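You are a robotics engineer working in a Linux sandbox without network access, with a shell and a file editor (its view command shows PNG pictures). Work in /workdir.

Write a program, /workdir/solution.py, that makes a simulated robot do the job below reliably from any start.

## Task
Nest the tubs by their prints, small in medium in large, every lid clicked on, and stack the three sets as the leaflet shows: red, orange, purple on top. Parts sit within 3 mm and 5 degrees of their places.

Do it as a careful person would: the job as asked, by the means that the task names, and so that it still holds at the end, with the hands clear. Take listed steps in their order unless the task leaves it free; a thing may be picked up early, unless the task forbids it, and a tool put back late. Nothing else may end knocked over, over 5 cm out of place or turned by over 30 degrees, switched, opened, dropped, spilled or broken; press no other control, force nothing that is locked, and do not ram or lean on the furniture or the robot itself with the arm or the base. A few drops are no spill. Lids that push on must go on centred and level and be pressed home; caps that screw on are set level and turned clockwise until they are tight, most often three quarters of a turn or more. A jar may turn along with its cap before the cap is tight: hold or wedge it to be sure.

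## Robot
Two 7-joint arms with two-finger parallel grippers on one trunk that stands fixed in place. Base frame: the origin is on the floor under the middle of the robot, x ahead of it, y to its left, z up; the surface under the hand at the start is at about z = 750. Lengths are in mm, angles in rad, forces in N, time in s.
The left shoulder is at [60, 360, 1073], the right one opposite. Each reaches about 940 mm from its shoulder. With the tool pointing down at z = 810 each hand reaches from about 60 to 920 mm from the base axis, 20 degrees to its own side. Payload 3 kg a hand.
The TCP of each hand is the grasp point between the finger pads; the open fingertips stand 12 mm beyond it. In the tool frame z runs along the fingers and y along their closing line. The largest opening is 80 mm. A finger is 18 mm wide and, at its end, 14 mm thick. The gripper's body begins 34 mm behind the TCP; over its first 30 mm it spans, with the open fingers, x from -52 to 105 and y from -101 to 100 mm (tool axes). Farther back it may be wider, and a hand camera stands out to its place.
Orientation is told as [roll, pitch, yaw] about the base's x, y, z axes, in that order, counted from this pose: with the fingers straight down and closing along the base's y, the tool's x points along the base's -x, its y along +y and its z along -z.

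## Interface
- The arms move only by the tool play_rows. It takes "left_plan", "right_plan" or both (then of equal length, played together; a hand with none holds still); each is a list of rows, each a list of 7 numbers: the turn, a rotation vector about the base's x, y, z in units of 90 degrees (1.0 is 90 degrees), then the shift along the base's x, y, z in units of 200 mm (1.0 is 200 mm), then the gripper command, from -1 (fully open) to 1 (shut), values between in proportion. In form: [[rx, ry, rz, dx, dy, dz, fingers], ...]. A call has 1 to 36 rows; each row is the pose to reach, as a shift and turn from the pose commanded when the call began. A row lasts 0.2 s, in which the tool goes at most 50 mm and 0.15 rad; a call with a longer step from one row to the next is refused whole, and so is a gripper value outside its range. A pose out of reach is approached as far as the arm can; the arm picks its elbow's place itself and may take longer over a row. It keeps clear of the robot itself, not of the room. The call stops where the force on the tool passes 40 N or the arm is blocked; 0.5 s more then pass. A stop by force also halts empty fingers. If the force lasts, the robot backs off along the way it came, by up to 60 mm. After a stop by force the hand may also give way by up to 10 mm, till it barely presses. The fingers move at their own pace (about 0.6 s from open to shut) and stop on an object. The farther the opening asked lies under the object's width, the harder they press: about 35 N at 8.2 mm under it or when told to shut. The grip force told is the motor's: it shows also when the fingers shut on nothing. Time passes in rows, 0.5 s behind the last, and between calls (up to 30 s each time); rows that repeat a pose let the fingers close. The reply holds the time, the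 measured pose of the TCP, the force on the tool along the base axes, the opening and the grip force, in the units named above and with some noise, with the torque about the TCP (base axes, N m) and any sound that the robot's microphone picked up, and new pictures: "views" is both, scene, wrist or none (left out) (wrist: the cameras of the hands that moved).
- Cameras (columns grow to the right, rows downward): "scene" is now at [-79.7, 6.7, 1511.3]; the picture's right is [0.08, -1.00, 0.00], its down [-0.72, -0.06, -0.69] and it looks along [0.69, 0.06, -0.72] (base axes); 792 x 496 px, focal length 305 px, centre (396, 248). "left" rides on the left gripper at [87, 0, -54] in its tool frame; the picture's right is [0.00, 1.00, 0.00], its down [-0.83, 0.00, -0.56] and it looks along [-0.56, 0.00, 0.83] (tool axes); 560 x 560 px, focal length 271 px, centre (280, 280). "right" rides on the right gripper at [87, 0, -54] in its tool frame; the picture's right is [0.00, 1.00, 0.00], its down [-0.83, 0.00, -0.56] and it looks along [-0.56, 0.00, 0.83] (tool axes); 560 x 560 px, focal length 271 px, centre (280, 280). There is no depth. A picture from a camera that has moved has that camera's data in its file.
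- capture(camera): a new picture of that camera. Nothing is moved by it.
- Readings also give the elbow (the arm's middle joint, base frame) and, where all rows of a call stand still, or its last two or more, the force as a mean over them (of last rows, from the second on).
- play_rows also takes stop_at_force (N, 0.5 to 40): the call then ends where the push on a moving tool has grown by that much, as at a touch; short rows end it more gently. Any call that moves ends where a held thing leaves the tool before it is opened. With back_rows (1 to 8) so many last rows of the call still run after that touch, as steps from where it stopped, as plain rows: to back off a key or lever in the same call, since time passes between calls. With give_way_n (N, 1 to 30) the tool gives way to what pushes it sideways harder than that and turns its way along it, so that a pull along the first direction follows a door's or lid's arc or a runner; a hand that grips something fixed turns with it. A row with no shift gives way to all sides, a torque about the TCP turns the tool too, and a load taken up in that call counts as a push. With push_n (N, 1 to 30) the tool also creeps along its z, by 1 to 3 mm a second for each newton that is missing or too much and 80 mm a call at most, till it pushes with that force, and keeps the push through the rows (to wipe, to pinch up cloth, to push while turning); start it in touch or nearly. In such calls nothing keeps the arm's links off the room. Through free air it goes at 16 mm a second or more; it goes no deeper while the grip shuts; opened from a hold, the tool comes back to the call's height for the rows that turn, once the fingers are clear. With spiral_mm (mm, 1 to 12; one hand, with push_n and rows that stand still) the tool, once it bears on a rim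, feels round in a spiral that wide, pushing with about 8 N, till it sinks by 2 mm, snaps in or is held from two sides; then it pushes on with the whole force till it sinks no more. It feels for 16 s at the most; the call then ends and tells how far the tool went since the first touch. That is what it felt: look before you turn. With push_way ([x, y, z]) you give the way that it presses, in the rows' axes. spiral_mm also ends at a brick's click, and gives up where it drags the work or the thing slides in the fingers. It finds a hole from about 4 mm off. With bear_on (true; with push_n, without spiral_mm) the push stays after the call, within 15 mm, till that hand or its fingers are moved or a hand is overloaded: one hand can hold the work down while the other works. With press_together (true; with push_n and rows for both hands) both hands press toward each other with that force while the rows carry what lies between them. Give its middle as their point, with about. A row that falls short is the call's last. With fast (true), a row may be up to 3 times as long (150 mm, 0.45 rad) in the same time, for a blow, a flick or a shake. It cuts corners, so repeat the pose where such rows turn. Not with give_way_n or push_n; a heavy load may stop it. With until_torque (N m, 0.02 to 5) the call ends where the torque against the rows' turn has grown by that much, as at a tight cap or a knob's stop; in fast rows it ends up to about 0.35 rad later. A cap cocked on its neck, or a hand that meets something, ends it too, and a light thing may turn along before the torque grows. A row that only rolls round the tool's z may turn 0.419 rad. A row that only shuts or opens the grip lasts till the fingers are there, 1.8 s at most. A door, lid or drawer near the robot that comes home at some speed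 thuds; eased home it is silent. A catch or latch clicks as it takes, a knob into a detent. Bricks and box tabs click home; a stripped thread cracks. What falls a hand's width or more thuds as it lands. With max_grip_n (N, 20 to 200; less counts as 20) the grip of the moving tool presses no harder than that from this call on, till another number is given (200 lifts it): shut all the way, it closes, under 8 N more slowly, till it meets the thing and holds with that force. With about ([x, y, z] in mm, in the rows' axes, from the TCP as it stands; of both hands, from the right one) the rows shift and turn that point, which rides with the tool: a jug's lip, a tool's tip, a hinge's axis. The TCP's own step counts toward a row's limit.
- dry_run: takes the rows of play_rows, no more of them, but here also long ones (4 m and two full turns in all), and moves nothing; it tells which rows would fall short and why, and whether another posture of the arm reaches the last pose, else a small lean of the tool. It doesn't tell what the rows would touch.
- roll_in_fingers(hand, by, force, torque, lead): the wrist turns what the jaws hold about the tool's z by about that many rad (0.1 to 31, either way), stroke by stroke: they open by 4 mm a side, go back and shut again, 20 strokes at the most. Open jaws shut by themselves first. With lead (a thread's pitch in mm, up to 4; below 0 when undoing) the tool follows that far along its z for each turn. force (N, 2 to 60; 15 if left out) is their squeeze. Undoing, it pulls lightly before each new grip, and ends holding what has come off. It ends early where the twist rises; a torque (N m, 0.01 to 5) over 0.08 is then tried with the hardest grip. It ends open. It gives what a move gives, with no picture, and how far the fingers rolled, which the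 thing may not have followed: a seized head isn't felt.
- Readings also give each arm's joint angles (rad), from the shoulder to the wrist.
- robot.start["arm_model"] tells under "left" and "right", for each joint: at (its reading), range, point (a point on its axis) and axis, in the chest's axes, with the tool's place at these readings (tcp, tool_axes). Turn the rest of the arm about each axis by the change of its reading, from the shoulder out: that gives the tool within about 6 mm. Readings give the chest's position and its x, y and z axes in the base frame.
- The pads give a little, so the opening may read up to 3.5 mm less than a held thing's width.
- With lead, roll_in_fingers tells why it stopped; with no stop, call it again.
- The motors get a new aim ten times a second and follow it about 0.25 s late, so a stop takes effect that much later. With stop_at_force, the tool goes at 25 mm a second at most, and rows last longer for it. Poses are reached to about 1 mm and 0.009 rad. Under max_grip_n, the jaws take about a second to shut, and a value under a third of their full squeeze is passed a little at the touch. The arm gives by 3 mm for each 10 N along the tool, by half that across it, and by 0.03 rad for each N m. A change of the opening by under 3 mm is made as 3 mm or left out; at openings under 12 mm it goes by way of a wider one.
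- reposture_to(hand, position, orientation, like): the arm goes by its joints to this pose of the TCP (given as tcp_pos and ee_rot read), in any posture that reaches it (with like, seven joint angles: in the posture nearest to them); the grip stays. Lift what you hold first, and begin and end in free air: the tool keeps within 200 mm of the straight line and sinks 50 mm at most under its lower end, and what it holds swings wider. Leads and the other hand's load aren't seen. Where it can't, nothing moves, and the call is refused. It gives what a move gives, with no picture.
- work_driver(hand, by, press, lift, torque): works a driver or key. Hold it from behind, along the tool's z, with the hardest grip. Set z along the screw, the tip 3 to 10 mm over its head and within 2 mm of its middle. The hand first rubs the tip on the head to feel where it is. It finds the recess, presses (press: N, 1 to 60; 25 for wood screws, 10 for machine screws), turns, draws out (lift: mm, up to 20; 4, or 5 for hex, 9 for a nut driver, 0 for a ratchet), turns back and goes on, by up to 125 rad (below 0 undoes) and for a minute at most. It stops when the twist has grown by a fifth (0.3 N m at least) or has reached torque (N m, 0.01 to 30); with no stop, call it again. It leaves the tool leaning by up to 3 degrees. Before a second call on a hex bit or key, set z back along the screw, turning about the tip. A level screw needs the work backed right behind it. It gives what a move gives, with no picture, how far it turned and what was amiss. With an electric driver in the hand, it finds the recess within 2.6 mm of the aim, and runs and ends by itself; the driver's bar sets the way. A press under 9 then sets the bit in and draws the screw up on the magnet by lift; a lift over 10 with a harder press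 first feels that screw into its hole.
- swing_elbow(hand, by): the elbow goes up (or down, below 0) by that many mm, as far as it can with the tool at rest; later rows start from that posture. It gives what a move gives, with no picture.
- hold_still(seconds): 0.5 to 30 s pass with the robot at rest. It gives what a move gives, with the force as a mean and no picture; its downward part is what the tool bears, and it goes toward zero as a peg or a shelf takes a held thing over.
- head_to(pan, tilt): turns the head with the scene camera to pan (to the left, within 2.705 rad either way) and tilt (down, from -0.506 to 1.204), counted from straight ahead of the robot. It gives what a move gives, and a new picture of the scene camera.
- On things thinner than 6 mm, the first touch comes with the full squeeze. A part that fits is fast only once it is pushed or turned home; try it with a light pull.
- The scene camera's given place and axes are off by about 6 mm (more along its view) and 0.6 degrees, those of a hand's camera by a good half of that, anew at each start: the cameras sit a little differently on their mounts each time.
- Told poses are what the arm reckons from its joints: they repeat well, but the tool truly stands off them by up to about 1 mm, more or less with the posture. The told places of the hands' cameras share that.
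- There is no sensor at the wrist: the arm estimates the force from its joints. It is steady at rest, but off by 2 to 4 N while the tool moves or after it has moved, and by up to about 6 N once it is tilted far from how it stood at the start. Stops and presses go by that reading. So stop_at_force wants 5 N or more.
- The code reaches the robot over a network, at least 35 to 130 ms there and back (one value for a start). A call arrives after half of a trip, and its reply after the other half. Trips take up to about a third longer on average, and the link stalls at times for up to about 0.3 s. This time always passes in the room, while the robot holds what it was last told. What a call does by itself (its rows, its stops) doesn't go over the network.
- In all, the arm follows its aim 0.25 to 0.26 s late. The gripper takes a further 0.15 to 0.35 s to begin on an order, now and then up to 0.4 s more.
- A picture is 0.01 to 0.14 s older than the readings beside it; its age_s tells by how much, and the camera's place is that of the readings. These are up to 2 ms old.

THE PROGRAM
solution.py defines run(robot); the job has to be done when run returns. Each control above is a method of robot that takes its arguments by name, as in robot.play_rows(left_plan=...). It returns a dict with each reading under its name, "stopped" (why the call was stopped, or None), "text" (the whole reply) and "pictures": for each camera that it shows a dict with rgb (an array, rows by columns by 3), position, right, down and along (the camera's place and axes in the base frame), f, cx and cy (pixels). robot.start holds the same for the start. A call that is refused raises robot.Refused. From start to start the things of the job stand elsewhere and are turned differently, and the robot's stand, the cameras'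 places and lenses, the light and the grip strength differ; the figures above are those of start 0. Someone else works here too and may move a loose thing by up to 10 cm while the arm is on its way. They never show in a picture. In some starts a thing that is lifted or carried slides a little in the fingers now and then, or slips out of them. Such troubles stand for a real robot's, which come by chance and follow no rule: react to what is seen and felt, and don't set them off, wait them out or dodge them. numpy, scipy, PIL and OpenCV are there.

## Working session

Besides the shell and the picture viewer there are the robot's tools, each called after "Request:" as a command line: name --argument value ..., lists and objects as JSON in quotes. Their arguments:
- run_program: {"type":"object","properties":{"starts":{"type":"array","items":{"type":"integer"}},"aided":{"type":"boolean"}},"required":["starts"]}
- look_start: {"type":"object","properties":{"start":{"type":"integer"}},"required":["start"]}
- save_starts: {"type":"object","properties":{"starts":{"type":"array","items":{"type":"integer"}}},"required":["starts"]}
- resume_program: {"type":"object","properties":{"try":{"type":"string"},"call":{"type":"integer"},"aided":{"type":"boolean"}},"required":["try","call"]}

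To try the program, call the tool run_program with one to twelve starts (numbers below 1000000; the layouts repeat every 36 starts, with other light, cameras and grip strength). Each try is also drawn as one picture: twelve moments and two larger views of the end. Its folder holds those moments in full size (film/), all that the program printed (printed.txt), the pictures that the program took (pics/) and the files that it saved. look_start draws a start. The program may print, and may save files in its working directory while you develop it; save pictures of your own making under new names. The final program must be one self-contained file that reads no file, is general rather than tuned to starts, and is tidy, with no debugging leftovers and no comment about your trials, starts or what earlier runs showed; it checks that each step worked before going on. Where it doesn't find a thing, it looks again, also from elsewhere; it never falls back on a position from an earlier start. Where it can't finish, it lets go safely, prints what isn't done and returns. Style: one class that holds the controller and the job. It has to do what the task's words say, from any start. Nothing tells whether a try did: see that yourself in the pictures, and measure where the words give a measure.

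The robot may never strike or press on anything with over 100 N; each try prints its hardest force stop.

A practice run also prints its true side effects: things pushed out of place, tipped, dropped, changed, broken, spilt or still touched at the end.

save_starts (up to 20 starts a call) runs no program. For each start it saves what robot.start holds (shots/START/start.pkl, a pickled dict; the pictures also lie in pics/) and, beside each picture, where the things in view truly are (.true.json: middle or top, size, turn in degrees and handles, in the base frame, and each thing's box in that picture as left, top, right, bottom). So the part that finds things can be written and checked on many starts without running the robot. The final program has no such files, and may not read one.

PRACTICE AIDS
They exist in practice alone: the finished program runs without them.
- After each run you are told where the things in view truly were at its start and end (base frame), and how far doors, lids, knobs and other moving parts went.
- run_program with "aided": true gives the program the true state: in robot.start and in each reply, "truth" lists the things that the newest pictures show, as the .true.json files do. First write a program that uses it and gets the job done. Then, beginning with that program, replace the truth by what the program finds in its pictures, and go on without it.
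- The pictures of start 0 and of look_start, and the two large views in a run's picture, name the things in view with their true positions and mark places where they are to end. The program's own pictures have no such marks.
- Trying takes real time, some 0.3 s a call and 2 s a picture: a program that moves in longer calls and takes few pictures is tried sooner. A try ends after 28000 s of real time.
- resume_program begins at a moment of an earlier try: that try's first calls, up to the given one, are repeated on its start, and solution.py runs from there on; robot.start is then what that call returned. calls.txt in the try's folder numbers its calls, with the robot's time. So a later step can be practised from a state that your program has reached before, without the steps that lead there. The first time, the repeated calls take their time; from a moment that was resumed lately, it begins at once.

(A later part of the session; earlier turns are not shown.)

```bash
cd /workdir && sed -n 1,388p src/a_vision.py
```

```text
"""Nest three sets of tubs, click their lids on and stack the sets.

The tubs and lids are wider than the jaws open, so they are held from inside, with the fingers
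spread. All places are measured with the hand cameras. Lengths are in mm; a part's `foot` is the
middle of its underside.
"""
import contextlib
import itertools
from types import SimpleNamespace

import cv2
import numpy as np
from scipy import ndimage, signal
from scipy.spatial import ConvexHull
from scipy.spatial.transform import Rotation

SIZES = ("large", "medium", "small")
COLOURS = ("red", "orange", "purple")                                  # from the bottom up
HUES = {"red": (-25, 8), "orange": (14, 45), "purple": (-105, -55)}    # degrees

TABLE = 750.0
TRAY = 5.0                   # a tray's floor above the table
TUB_HEIGHT = {"large": 68.0, "medium": 56.0, "small": 44.0}
TUB_RADIUS = {"large": 57.5, "medium": 47.9, "small": 36.3}
LID_RADIUS = {"large": 60.4, "medium": 50.65, "small": 38.95}
LID_HEIGHT = 9.5
LID_SKIRT = 7.2              # how far a clicked lid reaches down over the rim
LID_FLOOR = 5.3              # the floor of a lid's recess above its foot
TUB_FLOOR = 3.0              # a tub's floor above its foot
LIP = (0.5, 1.5)             # the middle of a tub's rolled rim, inward and down from its top edge

# The openings at which the backs of the fingers meet a part from inside.
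SPREAD = {"tub": {"large": 77.5, "medium": 57.4, "small": 33.9},
          "lid": {"large": 74.4, "medium": 54.3, "small": 30.3}}
SQUEEZE = 1.6
GRIP_BIAS = {"left": (-0.6, 0.3), "right": (-0.6, -0.3)}    # where a part is left, from the told TCP
FINGERTIP = 12.0
HOVER = 1.8                  # how far the fingertips stay above the recess floor of a lid on a tray
LIFT = 28.0                  # how far a part is raised before the grip is checked
# A finger's pad and its slanted shank, outward from the pad's face and upward from the TCP.
FINGER = (((-1, -12), (14, -12), (14, 8), (-1, 12)), ((14, 6), (42, 34), (14, 34), (2, 12)))

SHOULDERS = {"left": np.array([60.0, 360.0]), "right": np.array([60.0, -360.0])}
SIDES = {"left": 1, "right": -1}
HIGH = 1030.0                # a TCP height that clears everything on the table
SURVEY = (("right", 490, -180), ("right", 720, -180), ("right", 720, -430), ("right", 490, -430),
          ("left", 490, 320), ("left", 490, 70), ("left", 720, 70), ("left", 720, 320),
          ("left", 720, 570), ("left", 490, 570))
# Yaw, pitch, distance beyond the tub and height above its rim.
CALIBRATION = ((0, 0, 70, 200), (-40, 0, 45, 130), (-80, 0, 45, 85), (0, 0, 45, 85), (0, 0, 0, 110),
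               (0, 20, -20, 100), (0, -20, 70, 110), (40, 0, 45, 130), (80, 0, 45, 85))

SEEN = 0.45                  # the least support of a fit that confirms a part where it is expected

ANGLES = np.linspace(0, 2 * np.pi, 72, endpoint=False)
AHEAD, LEFT, UP = np.eye(3)
FLAT = np.array([1.0, 1.0, 0.0])


# ---------------------------------------------------------------- geometry

def unit(v):
    return v / np.linalg.norm(v, axis=-1, keepdims=True)


def distance(a, b):
    """The distance between two points, seen from above."""
    return float(np.linalg.norm(a[:2] - b[:2]))


def spokes(angles=ANGLES):
    return np.stack([np.cos(angles), np.sin(angles), np.zeros_like(angles)], -1)


def turned(yaw=0.0, pitch=0.0):
    """A tool orientation, in degrees from pointing straight down."""
    return Rotation.from_euler("yz", [pitch, yaw], degrees=True)


def new_part(kind, size, colour=None, foot=None):
    return SimpleNamespace(kind=kind, size=size, colour=colour, foot=foot, clicked=False)


def name(part):
    return f"{part.size} {part.colour} {part.kind}"


def height(part):
    return TUB_HEIGHT[part.size] if part.kind == "tub" else LID_HEIGHT


def radius(part):
    return (TUB_RADIUS if part.kind == "tub" else LID_RADIUS)[part.size]


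def top(part):
    return part.foot[2] + height(part)


def gap(a, b):
    return distance(a.foot, b.foot) - radius(a) - radius(b)


def on_table(part):
    return part.foot[2] < TABLE + TRAY / 2


def spread(part):
    return SPREAD[part.kind][part.size]


def grip_height(part):
    """The TCP's height above the foot of a part held from inside."""
    return height(part) - 3.0 if part.kind == "tub" else LID_FLOOR + FINGERTIP


def hull_points(part, foot, margin=0.0):
    ring = spokes(ANGLES[::3]) * (radius(part) + margin)
    taper = 0.88 if part.kind == "tub" else 1.0
    return np.concatenate([foot + ring * taper - UP * margin, foot + ring + UP * (height(part) + margin)])


def hand_underside(tcp, turn):
    """Points on the underside of the gripper's body and its camera."""
    body = itertools.product(np.linspace(-52, 52, 9), np.linspace(-101, 101, 15), [34.0])
    camera = itertools.product(np.linspace(-105, -60, 4), np.linspace(-60, 60, 9), [34.0])
    return tcp + turn.apply(list(body) + list(camera))


def clearance(points, parts):
    """The least distance from the points to any of the parts."""
    least = np.inf
    for part in parts:
        beside = np.linalg.norm(points[:, :2] - part.foot[:2], axis=1) - radius(part)
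        least = min(least, np.maximum(beside, points[:, 2] - top(part)).min())
    return least


# ---------------------------------------------------------------- pictures

def make_view(picture, mount, tcp, turn, opening):
    """A hand camera's picture, with its pose corrected by `mount` and the hand masked out."""
    told = np.array([picture["right"], picture["down"], picture["along"]], float)
    rgb = cv2.GaussianBlur(np.asarray(picture["rgb"], np.float32), (0, 0), 0.6)
    rgb *= 100.0 / np.median(rgb.reshape(-1, 3), axis=0).clip(1)
    hsv = cv2.cvtColor(cv2.GaussianBlur(rgb, (0, 0), 0.8), cv2.COLOR_RGB2HSV)
    view = SimpleNamespace(
        rgb=rgb, grey=np.log(rgb.mean(2) + 10), hue=(hsv[..., 0] + 180) % 360 - 180, saturation=hsv[..., 1],
        f=picture["f"], middle=np.array([picture["cx"], picture["cy"]]) - 0.5,
        axes=Rotation.from_rotvec(mount[:3]).as_matrix() @ told,
        position=np.array(picture["position"]) + told.T @ mount[3:],
        free=np.ones(rgb.shape[:2], np.float32), tcp=tcp)
    for side in (-1, 1):
        for shape in FINGER:
            hide(view, tcp + turn.apply([(x, side * (opening / 2 + y), z) for x in (-10, 10) for y, z in shape]))
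    hide(view, tcp + turn.apply(list(itertools.product((-30, 36), (-110, 110), (30, 50)))))
    return view


def project(view, points):
    local = (points - view.position) @ view.axes.T
    return view.middle + view.f * local[..., :2] / np.maximum(local[..., 2:], 1.0)


def outline(view, points):
    """Mask of the pixels that the convex hull of the points covers."""
    mask = np.zeros(view.grey.shape, np.uint8)
    if ((points - view.position) @ view.axes[2]).min() > 1:
        pixels = project(view, points).clip(-5000, 5000).round().astype(np.int32)
        cv2.fillConvexPoly(mask, cv2.convexHull(pixels), 1)
    return mask > 0


def hide(view, points):
    view.free[outline(view, points)] = 0


def sample(view, image, points):
    pixels = project(view, points).astype(np.float32)
    shape = pixels.shape[:-1]
    pixels = pixels.reshape(shape[0], -1, 2)
    values = cv2.remap(image, pixels[..., 0], pixels[..., 1], cv2.INTER_LINEAR,
                       borderMode=cv2.BORDER_CONSTANT, borderValue=0)
    return values.reshape(shape)


def has_hue(view, colour):
    low, high = HUES[colour]
    return (view.hue > low) & (view.hue < high)


def tint(view, colour):
    """How strongly each pixel leans to a lid's colour, whatever its brightness."""
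    weights = {"red": (1, -1, 0), "orange": (0, 1.6, -1.6), "purple": (0, -1, 1)}[colour]
    return (view.rgb @ np.array(weights, np.float32)) / (view.rgb.max(2) + 10)


def edge_points(view, part, foot, angles):
    """Points on a tub's rim or a lid's outline, and the way across that line as seen."""
    out = spokes(angles)
    if part.kind == "tub":
        points = foot + out * (radius(part) - LIP[0]) + UP * (height(part) - LIP[1])
    else:
        points = foot + out * radius(part)
        facing = ((view.position - points) * out).sum(-1, keepdims=True) > 0
        points = points + UP * np.where(facing, 0.5, LID_HEIGHT - 1.5)
    across = unit(np.cross(points - view.position, np.cross(UP, out)))
    return points, across * np.sign((across * out).sum(-1, keepdims=True))


def edge_response(view, part, foot, offsets):
    """Evidence for the part's edge at each angle and at each offset across it."""
    step = offsets[1] - offsets[0]
    points, across = edge_points(view, part, foot, ANGLES[:, None] + np.linspace(-0.4, 0.4, 5) * ANGLES[1])
    strips = points[:, :, None] + across[:, :, None] * offsets[:, None]
    seen = sample(view, view.free, strips).min(1) > 0.99
    seen = ndimage.minimum_filter1d(seen, int(5 / step) | 1, axis=1)
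    if part.kind == "tub":
        profile = ndimage.gaussian_filter1d(sample(view, view.grey, strips).mean(1), 0.6 / step, axis=1)
        inner, outer = (profile - np.roll(profile, way * round(2.5 / step), 1) for way in (1, -1))
        bright, dark = (np.minimum((a + b) / 2, 2 * np.minimum(a, b)) for a, b in ((inner, outer), (-inner, -outer)))
        response = np.maximum(bright, 0.7 * dark) / 0.03
    else:
        profile = sample(view, tint(view, part.colour), strips).mean(1)
        response = -ndimage.gaussian_filter1d(profile, 0.6 / step, axis=1, order=1) / step / 0.04
    return response * seen, seen, across[:, 2]


def fit_part(view, part, foot, reach=5.0, depth=4.0):
    """Fit an upright part within `reach` sideways and `depth` in height of the given foot.
    Returns the fitted foot and its support: the share of the visible edge that agrees with it."""
    foot, step, rows = np.array(foot, float), 0.25, np.arange(len(ANGLES))
    span = 1.5 * reach + 0.5 * depth + 6
    offsets = np.arange(-span, span, step)
    response, seen, across = edge_response(view, part, foot, offsets)
    ray = foot + UP * height(part) - view.position
    lateral = np.arange(-reach, reach + 0.1)
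    shifts = np.array([np.array([x, y, 0]) + ray / ray[2] * z for x in lateral for y in lateral
                       for z in np.linspace(-depth, depth, 2 * int(depth / 2) + 1)])
    columns = np.round((shifts @ across.T - offsets[0]) / step).astype(int).clip(0, len(offsets) - 1)
    foot += shifts[np.argmax(np.tanh(response / 2).clip(0)[rows, columns].sum(1))]

    offsets = np.arange(-7, 7.01, step)
    for window in (2.5, 1.5, 1.5):
        response, seen, across = edge_response(view, part, foot, offsets)
        visible = seen[:, len(offsets) // 2]
        best = np.argmax(np.where(np.abs(offsets) <= window, response, -np.inf), 1)
        before, peak, after = (response[rows, best + k] for k in (-1, 0, 1))
        found = visible & (peak > 0.6) & (peak >= before) & (peak >= after)
        if found.sum() < 15:
            return foot, 0.0
        miss = offsets[best] + step * 0.5 * (after - before) / np.maximum(2 * peak - before - after, 1e-6)
        shift = np.zeros(3)
        for _ in range(8):
            error = miss - across @ shift
            weight = found * np.minimum(peak, 2) / (1 + (error / 0.35) ** 2)
            normal = across.T @ (across * weight[:, None]) + np.diag([0.02, 0.02, 0.02 if depth else 1e6])
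            shift = np.linalg.solve(normal, across.T @ (weight * miss))
        foot += shift
    return foot, (found & (np.abs(error) < 0.7)).sum() / max(visible.sum(), 0.6 * len(ANGLES))


def at_level(view, part, foot, level):
    """Slide a fitted foot along its line of sight to a known height."""
    ray = foot + UP * (height(part) - LIP[1]) - view.position
    return foot + ray / ray[2] * (level - foot[2])


def ground_grid(view, z):
    """A 1 mm grid on the plane z, round the spot that the camera looks down at."""
    drop = view.position[2] - z
    middle = view.position + view.axes[2] * 0.8 * drop
    span = np.arange(-1.0, 1.0, 1 / max(drop, 180)) * max(drop, 180)
    x, y = np.meshgrid(middle[0] + span, middle[1] + span, indexing="ij")
    return np.stack([x, y, np.full_like(x, z)], -1)


def spot(view, part, level):
    """Yield rough feet at which such a part may stand on the given level."""
    grid = ground_grid(view, level + (LID_FLOOR if part.kind == "lid" else height(part) - LIP[1]))
    vivid = view.saturation > 0.3
    if part.kind == "lid":
        mask = ndimage.binary_fill_holes(sample(view, has_hue(view, part.colour) * vivid * view.free, grid) > 0.5)
        score = cv2.distanceTransform(np.pad(mask, 1).astype(np.uint8), cv2.DIST_L2, 5)[1:-1, 1:-1].copy()
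        least, apart = radius(part) - 8, radius(part)
    else:
        plain = view.free * (cv2.dilate(vivid.astype(np.uint8), np.ones((7, 7))) == 0)
        valid = cv2.erode((sample(view, plain, grid) > 0.99).astype(np.float32), np.ones((7, 7)))
        flat = cv2.GaussianBlur(sample(view, view.grey, grid), (0, 0), 1.3)
        xx, yy, xy = (cv2.Sobel(flat, cv2.CV_32F, *order) / 4 for order in ((0, 2), (2, 0), (1, 1)))
        ridges = -(xx - yy + 2j * xy)
        ridges *= valid / (np.abs(ridges) + 0.01)
        span = np.arange(-int(radius(part)) - 4, int(radius(part)) + 5)
        around = span[:, None] + 1j * span[None, :]
        ring = np.exp(-0.5 * (np.abs(around) - radius(part) + LIP[0]) ** 2)
        score = signal.fftconvolve(ridges, ring * np.exp(-2j * np.angle(around)), "same").real / ring.sum()
        score, least, apart = score.astype(np.float32), 0.07, 25
    for _ in range(5):
        row, column = np.unravel_index(np.argmax(score), score.shape)
        if score[row, column] < least:
            return
        cv2.circle(score, (int(column), int(row)), int(apart), 0, -1)
        yield np.array([*grid[row, column, :2], level])


def sightings(view, part, level):
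    """Yield the fitted foot and its support wherever such a part stands on about that level."""
    for place in spot(view, part, level):
        foot, support = fit_part(view, part, place, depth=8)
        if support > 0.6 and abs(foot[2] - level) < 16:
            yield foot, support


def print_votes(view, tub, others):
    """Count the coloured pixels of a tub's print that speak for each set. The orange set shows
    oranges, the purple one grapes and the red one motifs of many colours."""
    region = outline(view, hull_points(tub, tub.foot)) & (view.free > 0) & (view.saturation > 0.17)
    for other in others:
        region &= ~outline(view, hull_points(other, other.foot, 4.0))
    orange, purple = ((region & has_hue(view, colour)).sum() for colour in COLOURS[1:])
    return np.array([region.sum() - orange - purple, orange, purple], float)


def share(votes, index):
    return votes[index] / (votes.sum() + 10)


def sight_parts(view):
    """All parts that stand upright on the table or on a tray in this view."""
    found, level = [], TABLE + TRAY / 2
    for kind, colour in [("lid", colour) for colour in COLOURS] + [("tub", None)]:
        for size in SIZES:
            for foot, support in sightings(view, new_part(kind, size, colour), level):
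                part = new_part(kind, size, colour)
                part.foot, part.support = at_level(view, part, foot, level), support
                if all(gap(part, other) > -8 for other in found):
                    found.append(part)
    for part in found:
        others = [other for other in found if other is not part]
        part.votes = print_votes(view, part, others) if part.kind == "tub" else np.zeros(3)
    return found


def merge_sightings(seen):
    """Join the sightings from several views into parts, the best supported first."""
    groups = []
    for part in sorted(seen, key=lambda part: -part.support):
        for group in groups:
            if name(group[0]) == name(part) and distance(group[0].foot, part.foot) < 25:
                group.append(part)
                break
        else:
            groups.append([part])
    parts = []
    for group in sorted(groups, key=lambda group: -sum(part.support ** 4 for part in group)):
        part = new_part(group[0].kind, group[0].size, group[0].colour, np.mean([p.foot for p in group], 0))
        part.votes = sum(p.votes for p in group)
        part.support = min(1.0, sum(p.support ** 4 for p in group))
        if all(gap(part, other) > -15 for other in parts):
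            parts.append(part)
    return parts


def likeness(first, second, part):
    """How well the edges of a held part agree in two views, from about 0 (gone) to 1 (unmoved)."""
    region = outline(first, hull_points(part, first.tcp - UP * grip_height(part)))
    region &= cv2.erode(first.free, np.ones((9, 9))) > 0
    edges = []
    for view in (first, second):
        grey = cv2.GaussianBlur(view.grey, (0, 0), 1.0)
        slope = (cv2.Sobel(grey, cv2.CV_32F, 1, 0) + 1j * cv2.Sobel(grey, cv2.CV_32F, 0, 1))[region]
        edges.append(unit(slope ** 2 / (np.abs(slope) ** 2 + 0.01)))
    return np.vdot(*edges).real


def solve_mount(views, rims, level):
    """The turn and shift of a camera on its mount under which all views agree on one point at the
    given height, and how far each view then still misses that point."""
    rows, values = [], []
    for view, rim in zip(views, rims):
        ray = unit(rim - view.position)
        trust = np.eye(3) - 0.75 * np.outer(ray, ray)
        lever = np.cross(np.eye(3), view.axes @ (rim - view.position))
        rows.append(trust @ np.hstack([view.axes.T @ lever, view.axes.T, -np.eye(3)[:, :2]]))
        values.append(trust @ (UP * level - rim))
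    rows, values = np.vstack(rows), np.hstack(values)
    solution = np.linalg.lstsq(rows, values, rcond=None)[0]
    return solution[:6], np.linalg.norm((rows @ solution - values).reshape(-1, 3), axis=1)
```

Request:
run_program --starts '[14403,15026,16035,17044,18017,19026,20035,21044,22025,23034,24043,25052]'

```text
start 14403: the program ran to its end; ended at 890 s after 729 calls; force stops 0; side effects: none; picture: runs/046_start14403/film.png
truly, at the start (base frame, mm): large printed tub middle [827.0, -77.0, 784.0], turned 71.0 degrees; medium printed tub middle [738.0, 74.0, 778.0], turned -96.0 degrees; small printed tub middle [594.0, 224.0, 772.0], turned -123.0 degrees; large orange print tub middle [753.0, 510.0, 789.0], turned -90.0 degrees; medium orange print tub middle [669.0, 368.0, 783.0], turned -90.0 degrees; small orange print tub middle [522.0, 526.0, 777.0], turned -90.0 degrees; large grape print tub middle [745.0, -422.0, 789.0], turned -92.0 degrees; medium grape print tub middle [665.0, -277.0, 783.0], turned -92.0 degrees; small grape print tub middle [514.0, -432.0, 777.0], turned -92.0 degrees; large lid middle [746.0, 219.0, 755.0], turned -95.0 degrees; medium lid middle [653.0, -122.0, 755.0], turned -96.0 degrees; small lid middle [605.0, 26.0, 755.0], turned -99.0 degrees; large orange lid middle [544.0, 381.0, 760.0], turned -90.0 degrees; medium orange lid middle [629.0, 517.0, 760.0], turned -90.0 degrees; small orange lid middle [772.0, 366.0, 760.0], turned -90.0 degrees; large purple lid middle [540.0, -287.0, 760.0], turned -92.0 degrees
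truly, at the end (base frame, mm): large printed tub middle [415.0, -78.0, 784.0], turned 91.0 degrees; medium printed tub middle [415.0, -78.0, 781.0], turned -77.0 degrees; small printed tub middle [415.0, -78.0, 778.0], turned -103.0 degrees; large orange print tub middle [415.0, -78.0, 850.0], turned -110.0 degrees; medium orange print tub middle [415.0, -79.0, 847.0], turned -78.0 degrees; large grape print tub middle [415.0, -78.0, 917.0], turned -7.0 degrees; medium grape print tub middle [416.0, -78.0, 914.0], turned -92.0 degrees; small grape print tub middle [416.0, -78.0, 911.0], turned -2.0 degrees; large lid middle [415.0, -78.0, 816.0], turned -93.0 degrees; large orange lid middle [415.0, -78.0, 882.0], turned -78.0 degrees; large purple lid middle [416.0, -78.0, 948.0], turned -92.0 degrees; medium purple lid middle [416.0, -78.0, 939.0], turned -2.0 degrees; small purple lid middle [416.0, -78.0, 930.0], turned -92.0 degrees; porridge oats box middle [582.0, -590.0, 857.0], turned -63.0 degrees; kitchen scale tare button middle [334.0, 617.0, 769.0], slid to -0.0 (shut 0.0, open 2.0); kitchen scale middle [420.0, 672.0, 759.0], turned -90.0 degrees
truly, parts that move: kitchen scale tare button slides from 0 (shut) to 2 (open) mm: -0 at the start, -0 to -0 on the way, -0 at the end
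The medium red tub is in place, 1.1 mm from its seat.
The small red tub is in place, 0.7 mm from its seat.
The small red lid is in place, 0.2 mm from its seat.
The medium red lid is in place, 0.4 mm from its seat.
The large red lid is in place, 0.0 mm from its seat.
The large orange tub is in place, 0.3 mm from its seat.
The medium orange tub is in place, 0.3 mm from its seat.
The small orange tub is in place, 1.0 mm from its seat.
The small orange lid is in place, 0.9 mm from its seat.
The medium orange lid is in place, 0.6 mm from its seat.
The large orange lid is in place, 0.0 mm from its seat.
The large purple tub is in place, 0.4 mm from its seat.
The medium purple tub is in place, 0.8 mm from its seat.
The small purple tub is in place, 0.9 mm from its seat.
The small purple lid is in place, 0.3 mm from its seat.
The medium purple lid is in place, 0.4 mm from its seat.
The large purple lid is in place, 0.0 mm from its seat.
All three sets are nested, closed and stacked.

start 15026: the program ran to its end; ended at 994 s after 782 calls; force stops 0; side effects: none; picture: runs/046_start15026/film.png
truly, at the start (base frame, mm): large printed tub middle [878.0, -81.0, 784.0], turned 81.0 degrees; medium printed tub middle [770.0, 88.0, 778.0], turned -90.0 degrees; small printed tub middle [629.0, 172.0, 772.0], turned 61.0 degrees; large orange print tub middle [816.0, 511.0, 789.0], turned -90.0 degrees; medium orange print tub middle [731.0, 369.0, 783.0], turned -90.0 degrees; small orange print tub middle [585.0, 529.0, 777.0], turned -90.0 degrees; large grape print tub middle [816.0, -401.0, 789.0], turned -90.0 degrees; medium grape print tub middle [731.0, -259.0, 783.0], turned -90.0 degrees; small grape print tub middle [585.0, -419.0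, 777.0], turned -90.0 degrees; large lid middle [762.0, 230.0, 755.0], turned -90.0 degrees; medium lid middle [706.0, -116.0, 755.0], turned -90.0 degrees; small lid middle [679.0, -7.0, 755.0], turned -90.0 degrees; large orange lid middle [606.0, 383.0, 760.0], turned -90.0 degrees; medium orange lid middle [692.0, 519.0, 760.0], turned -90.0 degrees; small orange lid middle [834.0, 367.0, 760.0], turned -90.0 degrees; large purple lid middle [606.0, -273.0, 760.0], turned -90.0 degrees
truly, at the end (base frame, mm): large printed tub middle [483.0, -70.0, 784.0], turned 129.0 degrees; medium printed tub middle [483.0, -68.0, 781.0], turned -48.0 degrees; small printed tub middle [484.0, -69.0, 778.0], turned 104.0 degrees; large orange print tub middle [483.0, -70.0, 850.0], turned -30.0 degrees; medium orange print tub middle [483.0, -71.0, 847.0], turned -77.0 degrees; large grape print tub middle [483.0, -70.0, 917.0], turned -6.0 degrees; medium grape print tub middle [484.0, -70.0, 914.0], turned -90.0 degrees; small grape print tub middle [484.0, -71.0, 911.0], turned 0.0 degrees; large lid middle [483.0, -70.0, 816.0], turned -119.0 degrees; large orange lid middle [483.0, -70.0, 882.0], turned -77.0 degrees; large purple lid middle [483.0, -70.0, 948.0], turned -90.0 degrees; medium purple lid middle [484.0, -70.0, 939.0], turned 0.0 degrees; small purple lid middle [484.0, -71.0, 930.0], turned -90.0 degrees; kitchen scale tare button middle [384.0, 617.0, 769.0], slid to -0.0 (shut 0.0, open 2.0); porridge oats box middle [632.0, -590.0, 857.0], turned -63.0 degrees; kitchen scale middle [470.0, 672.0, 759.0], turned -90.0 degrees
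truly, parts that move: kitchen scale tare button slides from 0 (shut) to 2 (open) mm: -0 at the start, -0 to -0 on the way, -0 at the end
The medium red tub is in place, 0.4 mm from its seat.
The small red tub is in place, 0.7 mm from its seat.
The small red lid is in place, 0.8 mm from its seat.
The medium red lid is in place, 0.8 mm from its seat.
The large red lid is in place, 0.0 mm from its seat.
The large orange tub is in place, 0.1 mm from its seat.
The medium orange tub is in place, 1.0 mm from its seat.
The small orange tub is in place, 0.8 mm from its seat.
The small orange lid is in place, 0.6 mm from its seat.
The medium orange lid is in place, 1.0 mm from its seat.
The large orange lid is in place, 0.0 mm from its seat.
The large purple tub is in place, 0.1 mm from its seat.
The medium purple tub is in place, 0.9 mm from its seat.
The small purple tub is in place, 0.5 mm from its seat.
The small purple lid is in place, 0.5 mm from its seat.
The medium purple lid is in place, 0.7 mm from its seat.
The large purple lid is in place, 0.0 mm from its seat.
All three sets are nested, closed and stacked.

start 16035: the program ran to its end; ended at 934 s after 756 calls; force stops 0; side effects: none; picture: runs/046_start16035/film.png
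truly, at the start (base frame, mm): large printed tub middle [846.0, -14.0, 784.0], turned 10.0 degrees; medium printed tub middle [702.0, 109.0, 778.0], turned -96.0 degrees; small printed tub middle [535.0, 188.0, 772.0], turned -91.0 degrees; large orange print tub middle [716.0, 561.0, 789.0], turned -90.0 degrees; medium orange print tub middle [631.0, 419.0, 783.0], turned -90.0 degrees; small orange print tub middle [485.0, 579.0, 777.0], turned -90.0 degrees; large grape print tub middle [692.0, -373.0, 789.0], turned -90.0 degrees; medium grape print tub middle [606.0, -231.0, 783.0], turned -90.0 degrees; small grape print tub middle [461.0, -392.0, 777.0], turned -90.0 degrees; large lid middle [688.0, 268.0, 755.0], turned -91.0 degrees; medium lid middle [617.0, -87.0, 755.0], turned -96.0 degrees; small lid middle [545.0, 28.0, 755.0], turned -91.0 degrees; large orange lid middle [506.0, 433.0, 760.0], turned -90.0 degrees; medium orange lid middle [592.0, 569.0, 760.0], turned -90.0 degrees; small orange lid middle [734.0, 417.0, 760.0], turned -90.0 degrees; large purple lid middle [481.0, -246.0, 760.0], turned -90.0 degrees
truly, at the end (base frame, mm): large printed tub middle [357.0, -48.0, 784.0], turned 49.0 degrees; medium printed tub middle [356.0, -48.0, 781.0], turned -60.0 degrees; large orange print tub middle [357.0, -48.0, 850.0], turned -106.0 degrees; medium orange print tub middle [356.0, -49.0, 847.0], turned -75.0 degrees; large grape print tub middle [357.0, -48.0, 917.0], turned -2.0 degrees; medium grape print tub middle [356.0, -48.0, 914.0], turned -90.0 degrees; small grape print tub middle [357.0, -48.0, 911.0], turned 1.0 degrees; large lid middle [357.0, -48.0, 816.0], turned -72.0 degrees; large orange lid middle [357.0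, -48.0, 882.0], turned -75.0 degrees; large purple lid middle [356.0, -48.0, 948.0], turned -90.0 degrees; medium purple lid middle [356.0, -48.0, 939.0], turned 0.0 degrees; small purple lid middle [357.0, -48.0, 930.0], turned -90.0 degrees; porridge oats box middle [532.0, -540.0, 857.0], turned -63.0 degrees; orange tub tray middle [610.0, 495.0, 756.0], turned -90.0 degrees; kitchen scale tare button middle [284.0, 667.0, 769.0], slid to -0.0 (shut 0.0, open 2.0); grape tub tray middle [585.0, -307.0, 756.0], turned -90.0 degrees
truly, parts that move: kitchen scale tare button slides from 0 (shut) to 2 (open) mm: -0 at the start, -0 to -0 on the way, -0 at the end
The medium red tub is in place, 1.1 mm from its seat.
The small red tub is in place, 0.2 mm from its seat.
The small red lid is in place, 0.9 mm from its seat.
The medium red lid is in place, 0.8 mm from its seat.
The large red lid is in place, 0.0 mm from its seat.
The large orange tub is in place, 0.6 mm from its seat.
The medium orange tub is in place, 1.1 mm from its seat.
The small orange tub is in place, 1.2 mm from its seat.
The small orange lid is in place, 1.0 mm from its seat.
The medium orange lid is in place, 1.2 mm from its seat.
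The large orange lid is in place, 0.0 mm from its seat.
The large purple tub is in place, 0.3 mm from its seat.
The medium purple tub is in place, 0.5 mm from its seat.
The small purple tub is in place, 0.8 mm from its seat.
The small purple lid is in place, 0.1 mm from its seat.
The medium purple lid is in place, 0.6 mm from its seat.
The large purple lid is in place, 0.0 mm from its seat.
All three sets are nested, closed and stacked.

start 17044: the program ran to its end; ended at 958 s after 775 calls; force stops 0; side effects: none; picture: runs/046_start17044/film.png
truly, at the start (base frame, mm): large printed tub middle [769.0, -113.0, 784.0], turned 155.0 degrees; medium printed tub middle [670.0, 38.0, 778.0], turned -90.0 degrees; small printed tub middle [544.0, 158.0, 772.0], turned -109.0 degrees; large orange print tub middle [716.0, 461.0, 789.0], turned -90.0 degrees; medium orange print tub middle [631.0, 319.0, 783.0], turned -90.0 degrees; small orange print tub middle [485.0, 479.0, 777.0], turned -90.0 degrees; large grape print tub middle [706.0, -455.0, 789.0], turned -87.0 degrees; medium grape print tub middle [613.0, -318.0, 783.0], turned -87.0 degrees; small grape print tub middle [476.0, -486.0, 777.0], turned -87.0 degrees; large lid middle [671.0, 166.0, 755.0], turned -88.0 degrees; medium lid middle [606.0, -166.0, 755.0], turned -90.0 degrees; small lid middle [562.0, -42.0, 755.0], turned -96.0 degrees; large orange lid middle [506.0, 333.0, 760.0], turned -90.0 degrees; medium orange lid middle [592.0, 469.0, 760.0], turned -90.0 degrees; small orange lid middle [734.0, 317.0, 760.0], turned -90.0 degrees; large purple lid middle [489.0, -339.0, 760.0], turned -87.0 degrees
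truly, at the end (base frame, mm): large printed tub middle [371.0, 49.0, 784.0], turned -172.0 degrees; medium printed tub middle [373.0, 50.0, 781.0], turned -61.0 degrees; large orange print tub middle [371.0, 49.0, 850.0], turned -59.0 degrees; medium orange print tub middle [371.0, 48.0, 847.0], turned -82.0 degrees; large grape print tub middle [371.0, 49.0, 917.0], turned -11.0 degrees; medium grape print tub middle [370.0, 48.0, 914.0], turned -87.0 degrees; large lid middle [371.0, 49.0, 816.0], turned -132.0 degrees; large orange lid middle [371.0, 49.0, 882.0], turned -82.0 degrees; large purple lid middle [371.0, 49.0, 948.0], turned -87.0 degrees; small purple lid middle [370.0, 48.0, 930.0], turned -87.0 degrees; porridge oats box middle [532.0, -640.0, 857.0], turned -63.0 degrees; kitchen scale tare button middle [284.0, 567.0, 769.0], slid to -0.0 (shut 0.0, open 2.0); kitchen scale middle [370.0, 622.0, 759.0], turned -90.0 degrees; grape tub tray middle [597.0, -395.0, 756.0], turned -87.0 degrees; orange tub tray middle [610.0, 395.0, 756.0], turned -90.0 degrees
truly, parts that move: kitchen scale tare button slides from 0 (shut) to 2 (open) mm: -0 at the start, -0 to -0 on the way, -0 at the end
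The medium red tub is in place, 1.2 mm from its seat.
The small red tub is in place, 1.2 mm from its seat.
The small red lid is in place, 0.6 mm from its seat.
The medium red lid is in place, 0.7 mm from its seat.
The large red lid is in place, 0.0 mm from its seat.
The large orange tub is in place, 0.4 mm from its seat.
The medium orange tub is in place, 1.5 mm from its seat.
The small orange tub is in place, 0.6 mm from its seat.
The small orange lid is in place, 0.8 mm from its seat.
The medium orange lid is in place, 1.0 mm from its seat.
The large orange lid is in place, 0.0 mm from its seat.
The large purple tub is in place, 0.3 mm from its seat.
The medium purple tub is in place, 1.4 mm from its seat.
The small purple tub is in place, 0.3 mm from its seat.
The small purple lid is in place, 0.7 mm from its seat.
The medium purple lid is in place, 0.8 mm from its seat.
The large purple lid is in place, 0.0 mm from its seat.
All three sets are nested, closed and stacked.

start 18017: the program ran to its end; ended at 898 s after 724 calls; force stops 0; side effects: none; picture: runs/046_start18017/film.png
truly, at the start (base frame, mm): large printed tub middle [756.0, 25.0, 784.0], turned -92.0 degrees; medium printed tub middle [682.0, 204.0, 778.0], turned 85.0 degrees; small printed tub middle [543.0, 309.0, 772.0], turned -171.0 degrees; large orange print tub middle [716.0, 611.0, 789.0], turned -90.0 degrees; medium orange print tub middle [631.0, 469.0, 783.0], turned -90.0 degrees; small orange print tub middle [485.0, 629.0, 777.0], turned -90.0 degrees; large grape print tub middle [694.0, -297.0, 789.0], turned -84.0 degrees; medium grape print tub middle [596.0, -164.0, 783.0], turned -84.0 degrees; small grape print tub middle [466.0, -338.0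, 777.0], turned -84.0 degrees; large lid middle [678.0, 329.0, 755.0], turned -90.0 degrees; medium lid middle [606.0, -16.0, 755.0], turned -90.0 degrees; small lid middle [563.0, 135.0, 755.0], turned -91.0 degrees; large orange lid middle [506.0, 483.0, 760.0], turned -90.0 degrees; medium orange lid middle [592.0, 619.0, 760.0], turned -90.0 degrees; small orange lid middle [734.0, 467.0, 760.0], turned -90.0 degrees; large purple lid middle [473.0, -190.0, 760.0], turned -84.0 degrees
truly, at the end (base frame, mm): large printed tub middle [374.0, 21.0, 784.0], turned -47.0 degrees; medium printed tub middle [375.0, 21.0, 781.0], turned 124.0 degrees; large orange print tub middle [374.0, 21.0, 850.0], turned -33.0 degrees; medium orange print tub middle [375.0, 21.0, 847.0], turned -64.0 degrees; large grape print tub middle [374.0, 21.0, 917.0], turned -9.0 degrees; medium grape print tub middle [375.0, 21.0, 914.0], turned -84.0 degrees; small grape print tub middle [374.0, 21.0, 911.0], turned 6.0 degrees; large lid middle [374.0, 21.0, 816.0], turned -121.0 degrees; large orange lid middle [374.0, 21.0, 882.0], turned -63.0 degrees; large purple lid middle [374.0, 21.0, 948.0], turned -84.0 degrees; medium purple lid middle [375.0, 21.0, 939.0], turned 5.0 degrees; small purple lid middle [374.0, 21.0, 930.0], turned -84.0 degrees; porridge oats box middle [532.0, -490.0, 857.0], turned -63.0 degrees; orange tub tray middle [610.0, 545.0, 756.0], turned -90.0 degrees; kitchen scale tare button middle [284.0, 717.0, 769.0], slid to -0.0 (shut 0.0, open 2.0); grape tub tray middle [582.0, -242.0, 756.0], turned -84.0 degrees
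truly, parts that move: kitchen scale tare button slides from 0 (shut) to 2 (open) mm: -0 at the start, -0 to -0 on the way, -0 at the end
The medium red tub is in place, 0.4 mm from its seat.
The small red tub is in place, 0.6 mm from its seat.
The small red lid is in place, 0.3 mm from its seat.
The medium red lid is in place, 0.6 mm from its seat.
The large red lid is in place, 0.0 mm from its seat.
The large orange tub is in place, 0.1 mm from its seat.
The medium orange tub is in place, 1.2 mm from its seat.
The small orange tub is in place, 0.7 mm from its seat.
The small orange lid is in place, 0.1 mm from its seat.
The medium orange lid is in place, 0.8 mm from its seat.
The large orange lid is in place, 0.0 mm from its seat.
The large purple tub is in place, 0.1 mm from its seat.
The medium purple tub is in place, 1.2 mm from its seat.
The small purple tub is in place, 0.5 mm from its seat.
The small purple lid is in place, 0.3 mm from its seat.
The medium purple lid is in place, 0.8 mm from its seat.
The large purple lid is in place, 0.0 mm from its seat.
All three sets are nested, closed and stacked.

start 19026: the program ran to its end; ended at 927 s after 753 calls; force stops 0; side effects: none; picture: runs/046_start19026/film.png
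truly, at the start (base frame, mm): large printed tub middle [882.0, -97.0, 784.0], turned -29.0 degrees; medium printed tub middle [777.0, 89.0, 778.0], turned -91.0 degrees; small printed tub middle [655.0, 120.0, 772.0], turned -166.0 degrees; large orange print tub middle [816.0, 511.0, 789.0], turned -90.0 degrees; medium orange print tub middle [731.0, 369.0, 783.0], turned -90.0 degrees; small orange print tub middle [585.0, 529.0, 777.0], turned -90.0 degrees; large grape print tub middle [804.0, -397.0, 789.0], turned -89.0 degrees; medium grape print tub middle [717.0, -256.0, 783.0], turned -89.0 degrees; small grape print tub middle [573.0, -418.0, 777.0], turned -89.0 degrees; large lid middle [791.0, 219.0, 755.0], turned -91.0 degrees; medium lid middle [711.0, -113.0, 755.0], turned -91.0 degrees; small lid middle [657.0, 1.0, 755.0], turned -102.0 degrees; large orange lid middle [606.0, 383.0, 760.0], turned -90.0 degrees; medium orange lid middle [692.0, 519.0, 760.0], turned -90.0 degrees; small orange lid middle [834.0, 367.0, 760.0], turned -90.0 degrees; large purple lid middle [592.0, -271.0, 760.0], turned -89.0 degrees
truly, at the end (base frame, mm): large printed tub middle [474.0, -77.0, 784.0], turned 0.0 degrees; medium printed tub middle [474.0, -77.0, 781.0], turned -64.0 degrees; small printed tub middle [475.0, -76.0, 778.0], turned -140.0 degrees; large orange print tub middle [474.0, -77.0, 850.0], turned -62.0 degrees; medium orange print tub middle [474.0, -77.0, 847.0], turned -83.0 degrees; large grape print tub middle [474.0, -77.0, 917.0], turned 7.0 degrees; medium grape print tub middle [474.0, -77.0, 914.0], turned -89.0 degrees; small grape print tub middle [475.0, -77.0, 911.0], turned 1.0 degrees; large lid middle [474.0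, -77.0, 816.0], turned -135.0 degrees; large orange lid middle [474.0, -77.0, 882.0], turned -84.0 degrees; large purple lid middle [474.0, -77.0, 948.0], turned -89.0 degrees; medium purple lid middle [474.0, -77.0, 939.0], turned 0.0 degrees; small purple lid middle [475.0, -77.0, 930.0], turned -89.0 degrees; kitchen scale tare button middle [384.0, 617.0, 769.0], slid to -0.0 (shut 0.0, open 2.0); porridge oats box middle [632.0, -590.0, 857.0], turned -63.0 degrees; kitchen scale middle [470.0, 672.0, 759.0], turned -90.0 degrees
truly, parts that move: kitchen scale tare button slides from 0 (shut) to 2 (open) mm: -0 at the start, -0 to -0 on the way, -0 at the end
The medium red tub is in place, 1.0 mm from its seat.
The small red tub is in place, 1.1 mm from its seat.
The small red lid is in place, 0.6 mm from its seat.
The medium red lid is in place, 0.4 mm from its seat.
The large red lid is in place, 0.0 mm from its seat.
The large orange tub is in place, 0.5 mm from its seat.
The medium orange tub is in place, 0.8 mm from its seat.
The small orange tub is in place, 0.2 mm from its seat.
The small orange lid is in place, 0.8 mm from its seat.
The medium orange lid is in place, 0.6 mm from its seat.
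The large orange lid is in place, 0.0 mm from its seat.
The large purple tub is in place, 0.5 mm from its seat.
The medium purple tub is in place, 1.0 mm from its seat.
The small purple tub is in place, 1.2 mm from its seat.
The small purple lid is in place, 0.6 mm from its seat.
The medium purple lid is in place, 0.2 mm from its seat.
The large purple lid is in place, 0.0 mm from its seat.
All three sets are nested, closed and stacked.

start 20035: the program ran to its end; ended at 967 s after 770 calls; force stops 0; side effects: none; picture: runs/046_start20035/film.png
truly, at the start (base frame, mm): large printed tub middle [744.0, -226.0, 784.0], turned 94.0 degrees; medium printed tub middle [670.0, -62.0, 778.0], turned -90.0 degrees; small printed tub middle [562.0, 26.0, 772.0], turned -97.0 degrees; large orange print tub middle [716.0, 361.0, 789.0], turned -90.0 degrees; medium orange print tub middle [631.0, 219.0, 783.0], turned -90.0 degrees; small orange print tub middle [485.0, 379.0, 777.0], turned -90.0 degrees; large grape print tub middle [675.0, -562.0, 789.0], turned -90.0 degrees; medium grape print tub middle [590.0, -420.0, 783.0], turned -90.0 degrees; small grape print tub middle [444.0, -581.0, 777.0], turned -90.0 degrees; large lid middle [700.0, 76.0, 755.0], turned -92.0 degrees; medium lid middle [606.0, -266.0, 755.0], turned -90.0 degrees; small lid middle [553.0, -134.0, 755.0], turned -97.0 degrees; large orange lid middle [506.0, 233.0, 760.0], turned -90.0 degrees; medium orange lid middle [592.0, 369.0, 760.0], turned -90.0 degrees; small orange lid middle [734.0, 217.0, 760.0], turned -90.0 degrees; large purple lid middle [465.0, -435.0, 760.0], turned -90.0 degrees
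truly, at the end (base frame, mm): large printed tub middle [351.0, -4.0, 784.0], turned 135.0 degrees; medium printed tub middle [350.0, -3.0, 781.0], turned -46.0 degrees; large orange print tub middle [351.0, -4.0, 850.0], turned -46.0 degrees; medium orange print tub middle [351.0, -3.0, 847.0], turned -69.0 degrees; large grape print tub middle [351.0, -4.0, 917.0], turned -13.0 degrees; medium grape print tub middle [351.0, -4.0, 914.0], turned -90.0 degrees; large lid middle [351.0, -4.0, 816.0], turned -138.0 degrees; large orange lid middle [351.0, -4.0, 882.0], turned -69.0 degrees; large purple lid middle [351.0, -4.0, 948.0], turned -89.0 degrees; small purple lid middle [352.0, -5.0, 930.0], turned -89.0 degrees; kitchen scale middle [370.0, 522.0, 759.0], turned -90.0 degrees; kitchen scale tare button middle [284.0, 467.0, 769.0], slid to -0.0 (shut 0.0, open 2.0); grape tub tray middle [569.0, -496.0, 756.0], turned -90.0 degrees; porridge oats box middle [532.0, -740.0, 857.0], turned -63.0 degrees; orange tub tray middle [610.0, 295.0, 756.0], turned -90.0 degrees
truly, parts that move: kitchen scale tare button slides from 0 (shut) to 2 (open) mm: -0 at the start, -0 to -0 on the way, -0 at the end
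The medium red tub is in place, 0.4 mm from its seat.
The small red tub is in place, 0.6 mm from its seat.
The small red lid is in place, 0.6 mm from its seat.
The medium red lid is in place, 0.5 mm from its seat.
The large red lid is in place, 0.0 mm from its seat.
The large orange tub is in place, 0.3 mm from its seat.
The medium orange tub is in place, 0.6 mm from its seat.
The small orange tub is in place, 0.3 mm from its seat.
The small orange lid is in place, 0.8 mm from its seat.
The medium orange lid is in place, 0.3 mm from its seat.
The large orange lid is in place, 0.0 mm from its seat.
The large purple tub is in place, 0.8 mm from its seat.
The medium purple tub is in place, 1.0 mm from its seat.
The small purple tub is in place, 1.3 mm from its seat.
The small purple lid is in place, 0.7 mm from its seat.
The medium purple lid is in place, 0.6 mm from its seat.
The large purple lid is in place, 0.0 mm from its seat.
All three sets are nested, closed and stacked.

start 21044: the program ran to its end; ended at 975 s after 803 calls; force stops 0; side effects: none; picture: runs/046_start21044/film.png
truly, at the start (base frame, mm): large printed tub middle [833.0, -40.0, 784.0], turned -135.0 degrees; medium printed tub middle [696.0, 138.0, 778.0], turned -93.0 degrees; small printed tub middle [536.0, 253.0, 772.0], turned 100.0 degrees; large orange print tub middle [716.0, 561.0, 789.0], turned -90.0 degrees; medium orange print tub middle [631.0, 419.0, 783.0], turned -90.0 degrees; small orange print tub middle [485.0, 579.0, 777.0], turned -90.0 degrees; large grape print tub middle [716.0, -351.0, 789.0], turned -90.0 degrees; medium grape print tub middle [631.0, -209.0, 783.0], turned -90.0 degrees; small grape print tub middle [485.0,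 -369.0, 777.0], turned -90.0 degrees; large lid middle [678.0, 279.0, 755.0], turned -90.0 degrees; medium lid middle [622.0, -61.0, 755.0], turned -93.0 degrees; small lid middle [566.0, 127.0, 755.0], turned -93.0 degrees; large orange lid middle [506.0, 433.0, 760.0], turned -90.0 degrees; medium orange lid middle [592.0, 569.0, 760.0], turned -90.0 degrees; small orange lid middle [734.0, 417.0, 760.0], turned -90.0 degrees; large purple lid middle [506.0, -223.0, 760.0], turned -90.0 degrees
truly, at the end (base frame, mm): large printed tub middle [393.0, -12.0, 784.0], turned -59.0 degrees; medium printed tub middle [392.0, -11.0, 781.0], turned -24.0 degrees; large orange print tub middle [393.0, -12.0, 850.0], turned -73.0 degrees; medium orange print tub middle [393.0, -12.0, 847.0], turned -41.0 degrees; large grape print tub middle [393.0, -12.0, 917.0], turned 14.0 degrees; medium grape print tub middle [393.0, -12.0, 914.0], turned -90.0 degrees; small grape print tub middle [393.0, -12.0, 911.0], turned 0.0 degrees; large lid middle [393.0, -12.0, 816.0], turned -92.0 degrees; large orange lid middle [393.0, -12.0, 882.0], turned -41.0 degrees; large purple lid middle [393.0, -12.0, 948.0], turned -90.0 degrees; medium purple lid middle [393.0, -12.0, 939.0], turned 0.0 degrees; small purple lid middle [393.0, -12.0, 930.0], turned -90.0 degrees; porridge oats box middle [532.0, -540.0, 857.0], turned -63.0 degrees; orange tub tray middle [610.0, 495.0, 756.0], turned -90.0 degrees; kitchen scale tare button middle [284.0, 667.0, 769.0], slid to -0.0 (shut 0.0, open 2.0); kitchen scale middle [370.0, 722.0, 759.0], turned -90.0 degrees
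truly, parts that move: kitchen scale tare button slides from 0 (shut) to 2 (open) mm: -0 at the start, -0 to -0 on the way, -0 at the end
The medium red tub is in place, 1.1 mm from its seat.
The small red tub is in place, 0.5 mm from its seat.
The small red lid is in place, 0.2 mm from its seat.
The medium red lid is in place, 0.8 mm from its seat.
The large red lid is in place, 0.0 mm from its seat.
The large orange tub is in place, 0.3 mm from its seat.
The medium orange tub is in place, 0.6 mm from its seat.
The small orange tub is in place, 1.0 mm from its seat.
The small orange lid is in place, 0.7 mm from its seat.
The medium orange lid is in place, 0.2 mm from its seat.
The large orange lid is in place, 0.0 mm from its seat.
The large purple tub is in place, 0.5 mm from its seat.
The medium purple tub is in place, 0.8 mm from its seat.
The small purple tub is in place, 0.8 mm from its seat.
The small purple lid is in place, 0.2 mm from its seat.
The medium purple lid is in place, 1.1 mm from its seat.
The large purple lid is in place, 0.0 mm from its seat.
All three sets are nested, closed and stacked.

start 22025: the program ran to its end; ended at 1070 s after 873 calls; force stops 0; side effects: none; picture: runs/046_start22025/film.png
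truly, at the start (base frame, mm): large printed tub middle [801.0, -68.0, 784.0], turned -43.0 degrees; medium printed tub middle [670.0, 88.0, 778.0], turned -90.0 degrees; small printed tub middle [551.0, 170.0, 772.0], turned -99.0 degrees; large orange print tub middle [716.0, 511.0, 789.0], turned -90.0 degrees; medium orange print tub middle [631.0, 369.0, 783.0], turned -90.0 degrees; small orange print tub middle [485.0, 529.0, 777.0], turned -90.0 degrees; large grape print tub middle [711.0, -398.0, 789.0], turned -92.0 degrees; medium grape print tub middle [631.0, -253.0, 783.0], turned -92.0 degrees; small grape print tub middle [479.0, -407.0, 777.0], turned -92.0 degrees; large lid middle [675.0, 226.0, 755.0], turned -91.0 degrees; medium lid middle [606.0, -116.0, 755.0], turned -90.0 degrees; small lid middle [541.0, 12.0, 755.0], turned -104.0 degrees; large orange lid middle [506.0, 383.0, 760.0], turned -90.0 degrees; medium orange lid middle [592.0, 519.0, 760.0], turned -90.0 degrees; small orange lid middle [734.0, 367.0, 760.0], turned -90.0 degrees; large purple lid middle [506.0, -262.0, 760.0], turned -92.0 degrees
truly, at the end (base frame, mm): large printed tub middle [384.0, -87.0, 784.0], turned -25.0 degrees; medium printed tub middle [384.0, -87.0, 781.0], turned -64.0 degrees; small printed tub middle [385.0, -86.0, 778.0], turned -73.0 degrees; large orange print tub middle [384.0, -87.0, 850.0], turned -118.0 degrees; medium orange print tub middle [385.0, -88.0, 847.0], turned -86.0 degrees; large grape print tub middle [384.0, -87.0, 917.0], turned -16.0 degrees; medium grape print tub middle [385.0, -86.0, 914.0], turned -93.0 degrees; small grape print tub middle [385.0, -86.0, 911.0], turned -4.0 degrees; large lid middle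 [384.0, -87.0, 816.0], turned -138.0 degrees; large orange lid middle [384.0, -87.0, 882.0], turned -87.0 degrees; large purple lid middle [384.0, -87.0, 948.0], turned -92.0 degrees; medium purple lid middle [384.0, -86.0, 939.0], turned -2.0 degrees; small purple lid middle [385.0, -86.0, 930.0], turned -93.0 degrees; porridge oats box middle [532.0, -590.0, 857.0], turned -63.0 degrees; orange tub tray middle [610.0, 445.0, 756.0], turned -90.0 degrees; kitchen scale middle [370.0, 672.0, 759.0], turned -90.0 degrees
The medium red tub is in place, 1.2 mm from its seat.
The small red tub is in place, 0.4 mm from its seat.
The small red lid is in place, 0.9 mm from its seat.
The medium red lid is in place, 0.6 mm from its seat.
The large red lid is in place, 0.0 mm from its seat.
The large orange tub is in place, 0.6 mm from its seat.
The medium orange tub is in place, 0.5 mm from its seat.
The small orange tub is in place, 0.6 mm from its seat.
The small orange lid is in place, 0.9 mm from its seat.
The medium orange lid is in place, 0.2 mm from its seat.
The large orange lid is in place, 0.0 mm from its seat.
The large purple tub is in place, 0.6 mm from its seat.
The medium purple tub is in place, 1.0 mm from its seat.
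The small purple tub is in place, 1.4 mm from its seat.
The small purple lid is in place, 0.5 mm from its seat.
The medium purple lid is in place, 0.7 mm from its seat.
The large purple lid is in place, 0.0 mm from its seat.
All three sets are nested, closed and stacked.

start 23034: the program ran to its end; ended at 1003 s after 824 calls; force stops 0; side effects: none; picture: runs/046_start23034/film.png
truly, at the start (base frame, mm): large printed tub middle [905.0, -81.0, 784.0], turned -171.0 degrees; medium printed tub middle [770.0, 88.0, 778.0], turned -90.0 degrees; small printed tub middle [631.0, 231.0, 772.0], turned 172.0 degrees; large orange print tub middle [816.0, 511.0, 789.0], turned -90.0 degrees; medium orange print tub middle [731.0, 369.0, 783.0], turned -90.0 degrees; small orange print tub middle [585.0, 529.0, 777.0], turned -90.0 degrees; large grape print tub middle [811.0, -392.0, 789.0], turned -91.0 degrees; medium grape print tub middle [730.0, -248.0, 783.0], turned -91.0 degrees; small grape print tub middle [580.0, -404.0, 777.0], turned -91.0 degrees; large lid middle [773.0, 227.0, 755.0], turned -87.0 degrees; medium lid middle [706.0, -116.0, 755.0], turned -90.0 degrees; small lid middle [655.0, 33.0, 755.0], turned -92.0 degrees; large orange lid middle [606.0, 383.0, 760.0], turned -90.0 degrees; medium orange lid middle [692.0, 519.0, 760.0], turned -90.0 degrees; small orange lid middle [834.0, 367.0, 760.0], turned -90.0 degrees; large purple lid middle [604.0, -259.0, 760.0], turned -91.0 degrees
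truly, at the end (base frame, mm): large printed tub middle [490.0, -65.0, 784.0], turned -137.0 degrees; medium printed tub middle [489.0, -66.0, 781.0], turned -51.0 degrees; small printed tub middle [488.0, -67.0, 778.0], turned -149.0 degrees; large orange print tub middle [490.0, -65.0, 850.0], turned -100.0 degrees; medium orange print tub middle [490.0, -66.0, 847.0], turned -69.0 degrees; large grape print tub middle [490.0, -65.0, 917.0], turned -14.0 degrees; medium grape print tub middle [490.0, -65.0, 914.0], turned -91.0 degrees; small grape print tub middle [491.0, -64.0, 911.0], turned -2.0 degrees; large lid middle [490.0, -65.0, 816.0], turned -119.0 degrees; medium lid middle [489.0, -66.0, 807.0], turned 3.0 degrees; large orange lid middle [490.0, -65.0, 882.0], turned -69.0 degrees; large purple lid middle [489.0, -65.0, 948.0], turned -91.0 degrees; medium purple lid middle [490.0, -65.0, 939.0], turned -1.0 degrees; small purple lid middle [490.0, -64.0, 930.0], turned -91.0 degrees; kitchen scale tare button middle [384.0, 617.0, 769.0], slid to -0.0 (shut 0.0, open 2.0); porridge oats box middle [632.0, -590.0, 857.0], turned -63.0 degrees
truly, parts that move: kitchen scale tare button slides from 0 (shut) to 2 (open) mm: -0 at the start, -0 to -0 on the way, -0 at the end
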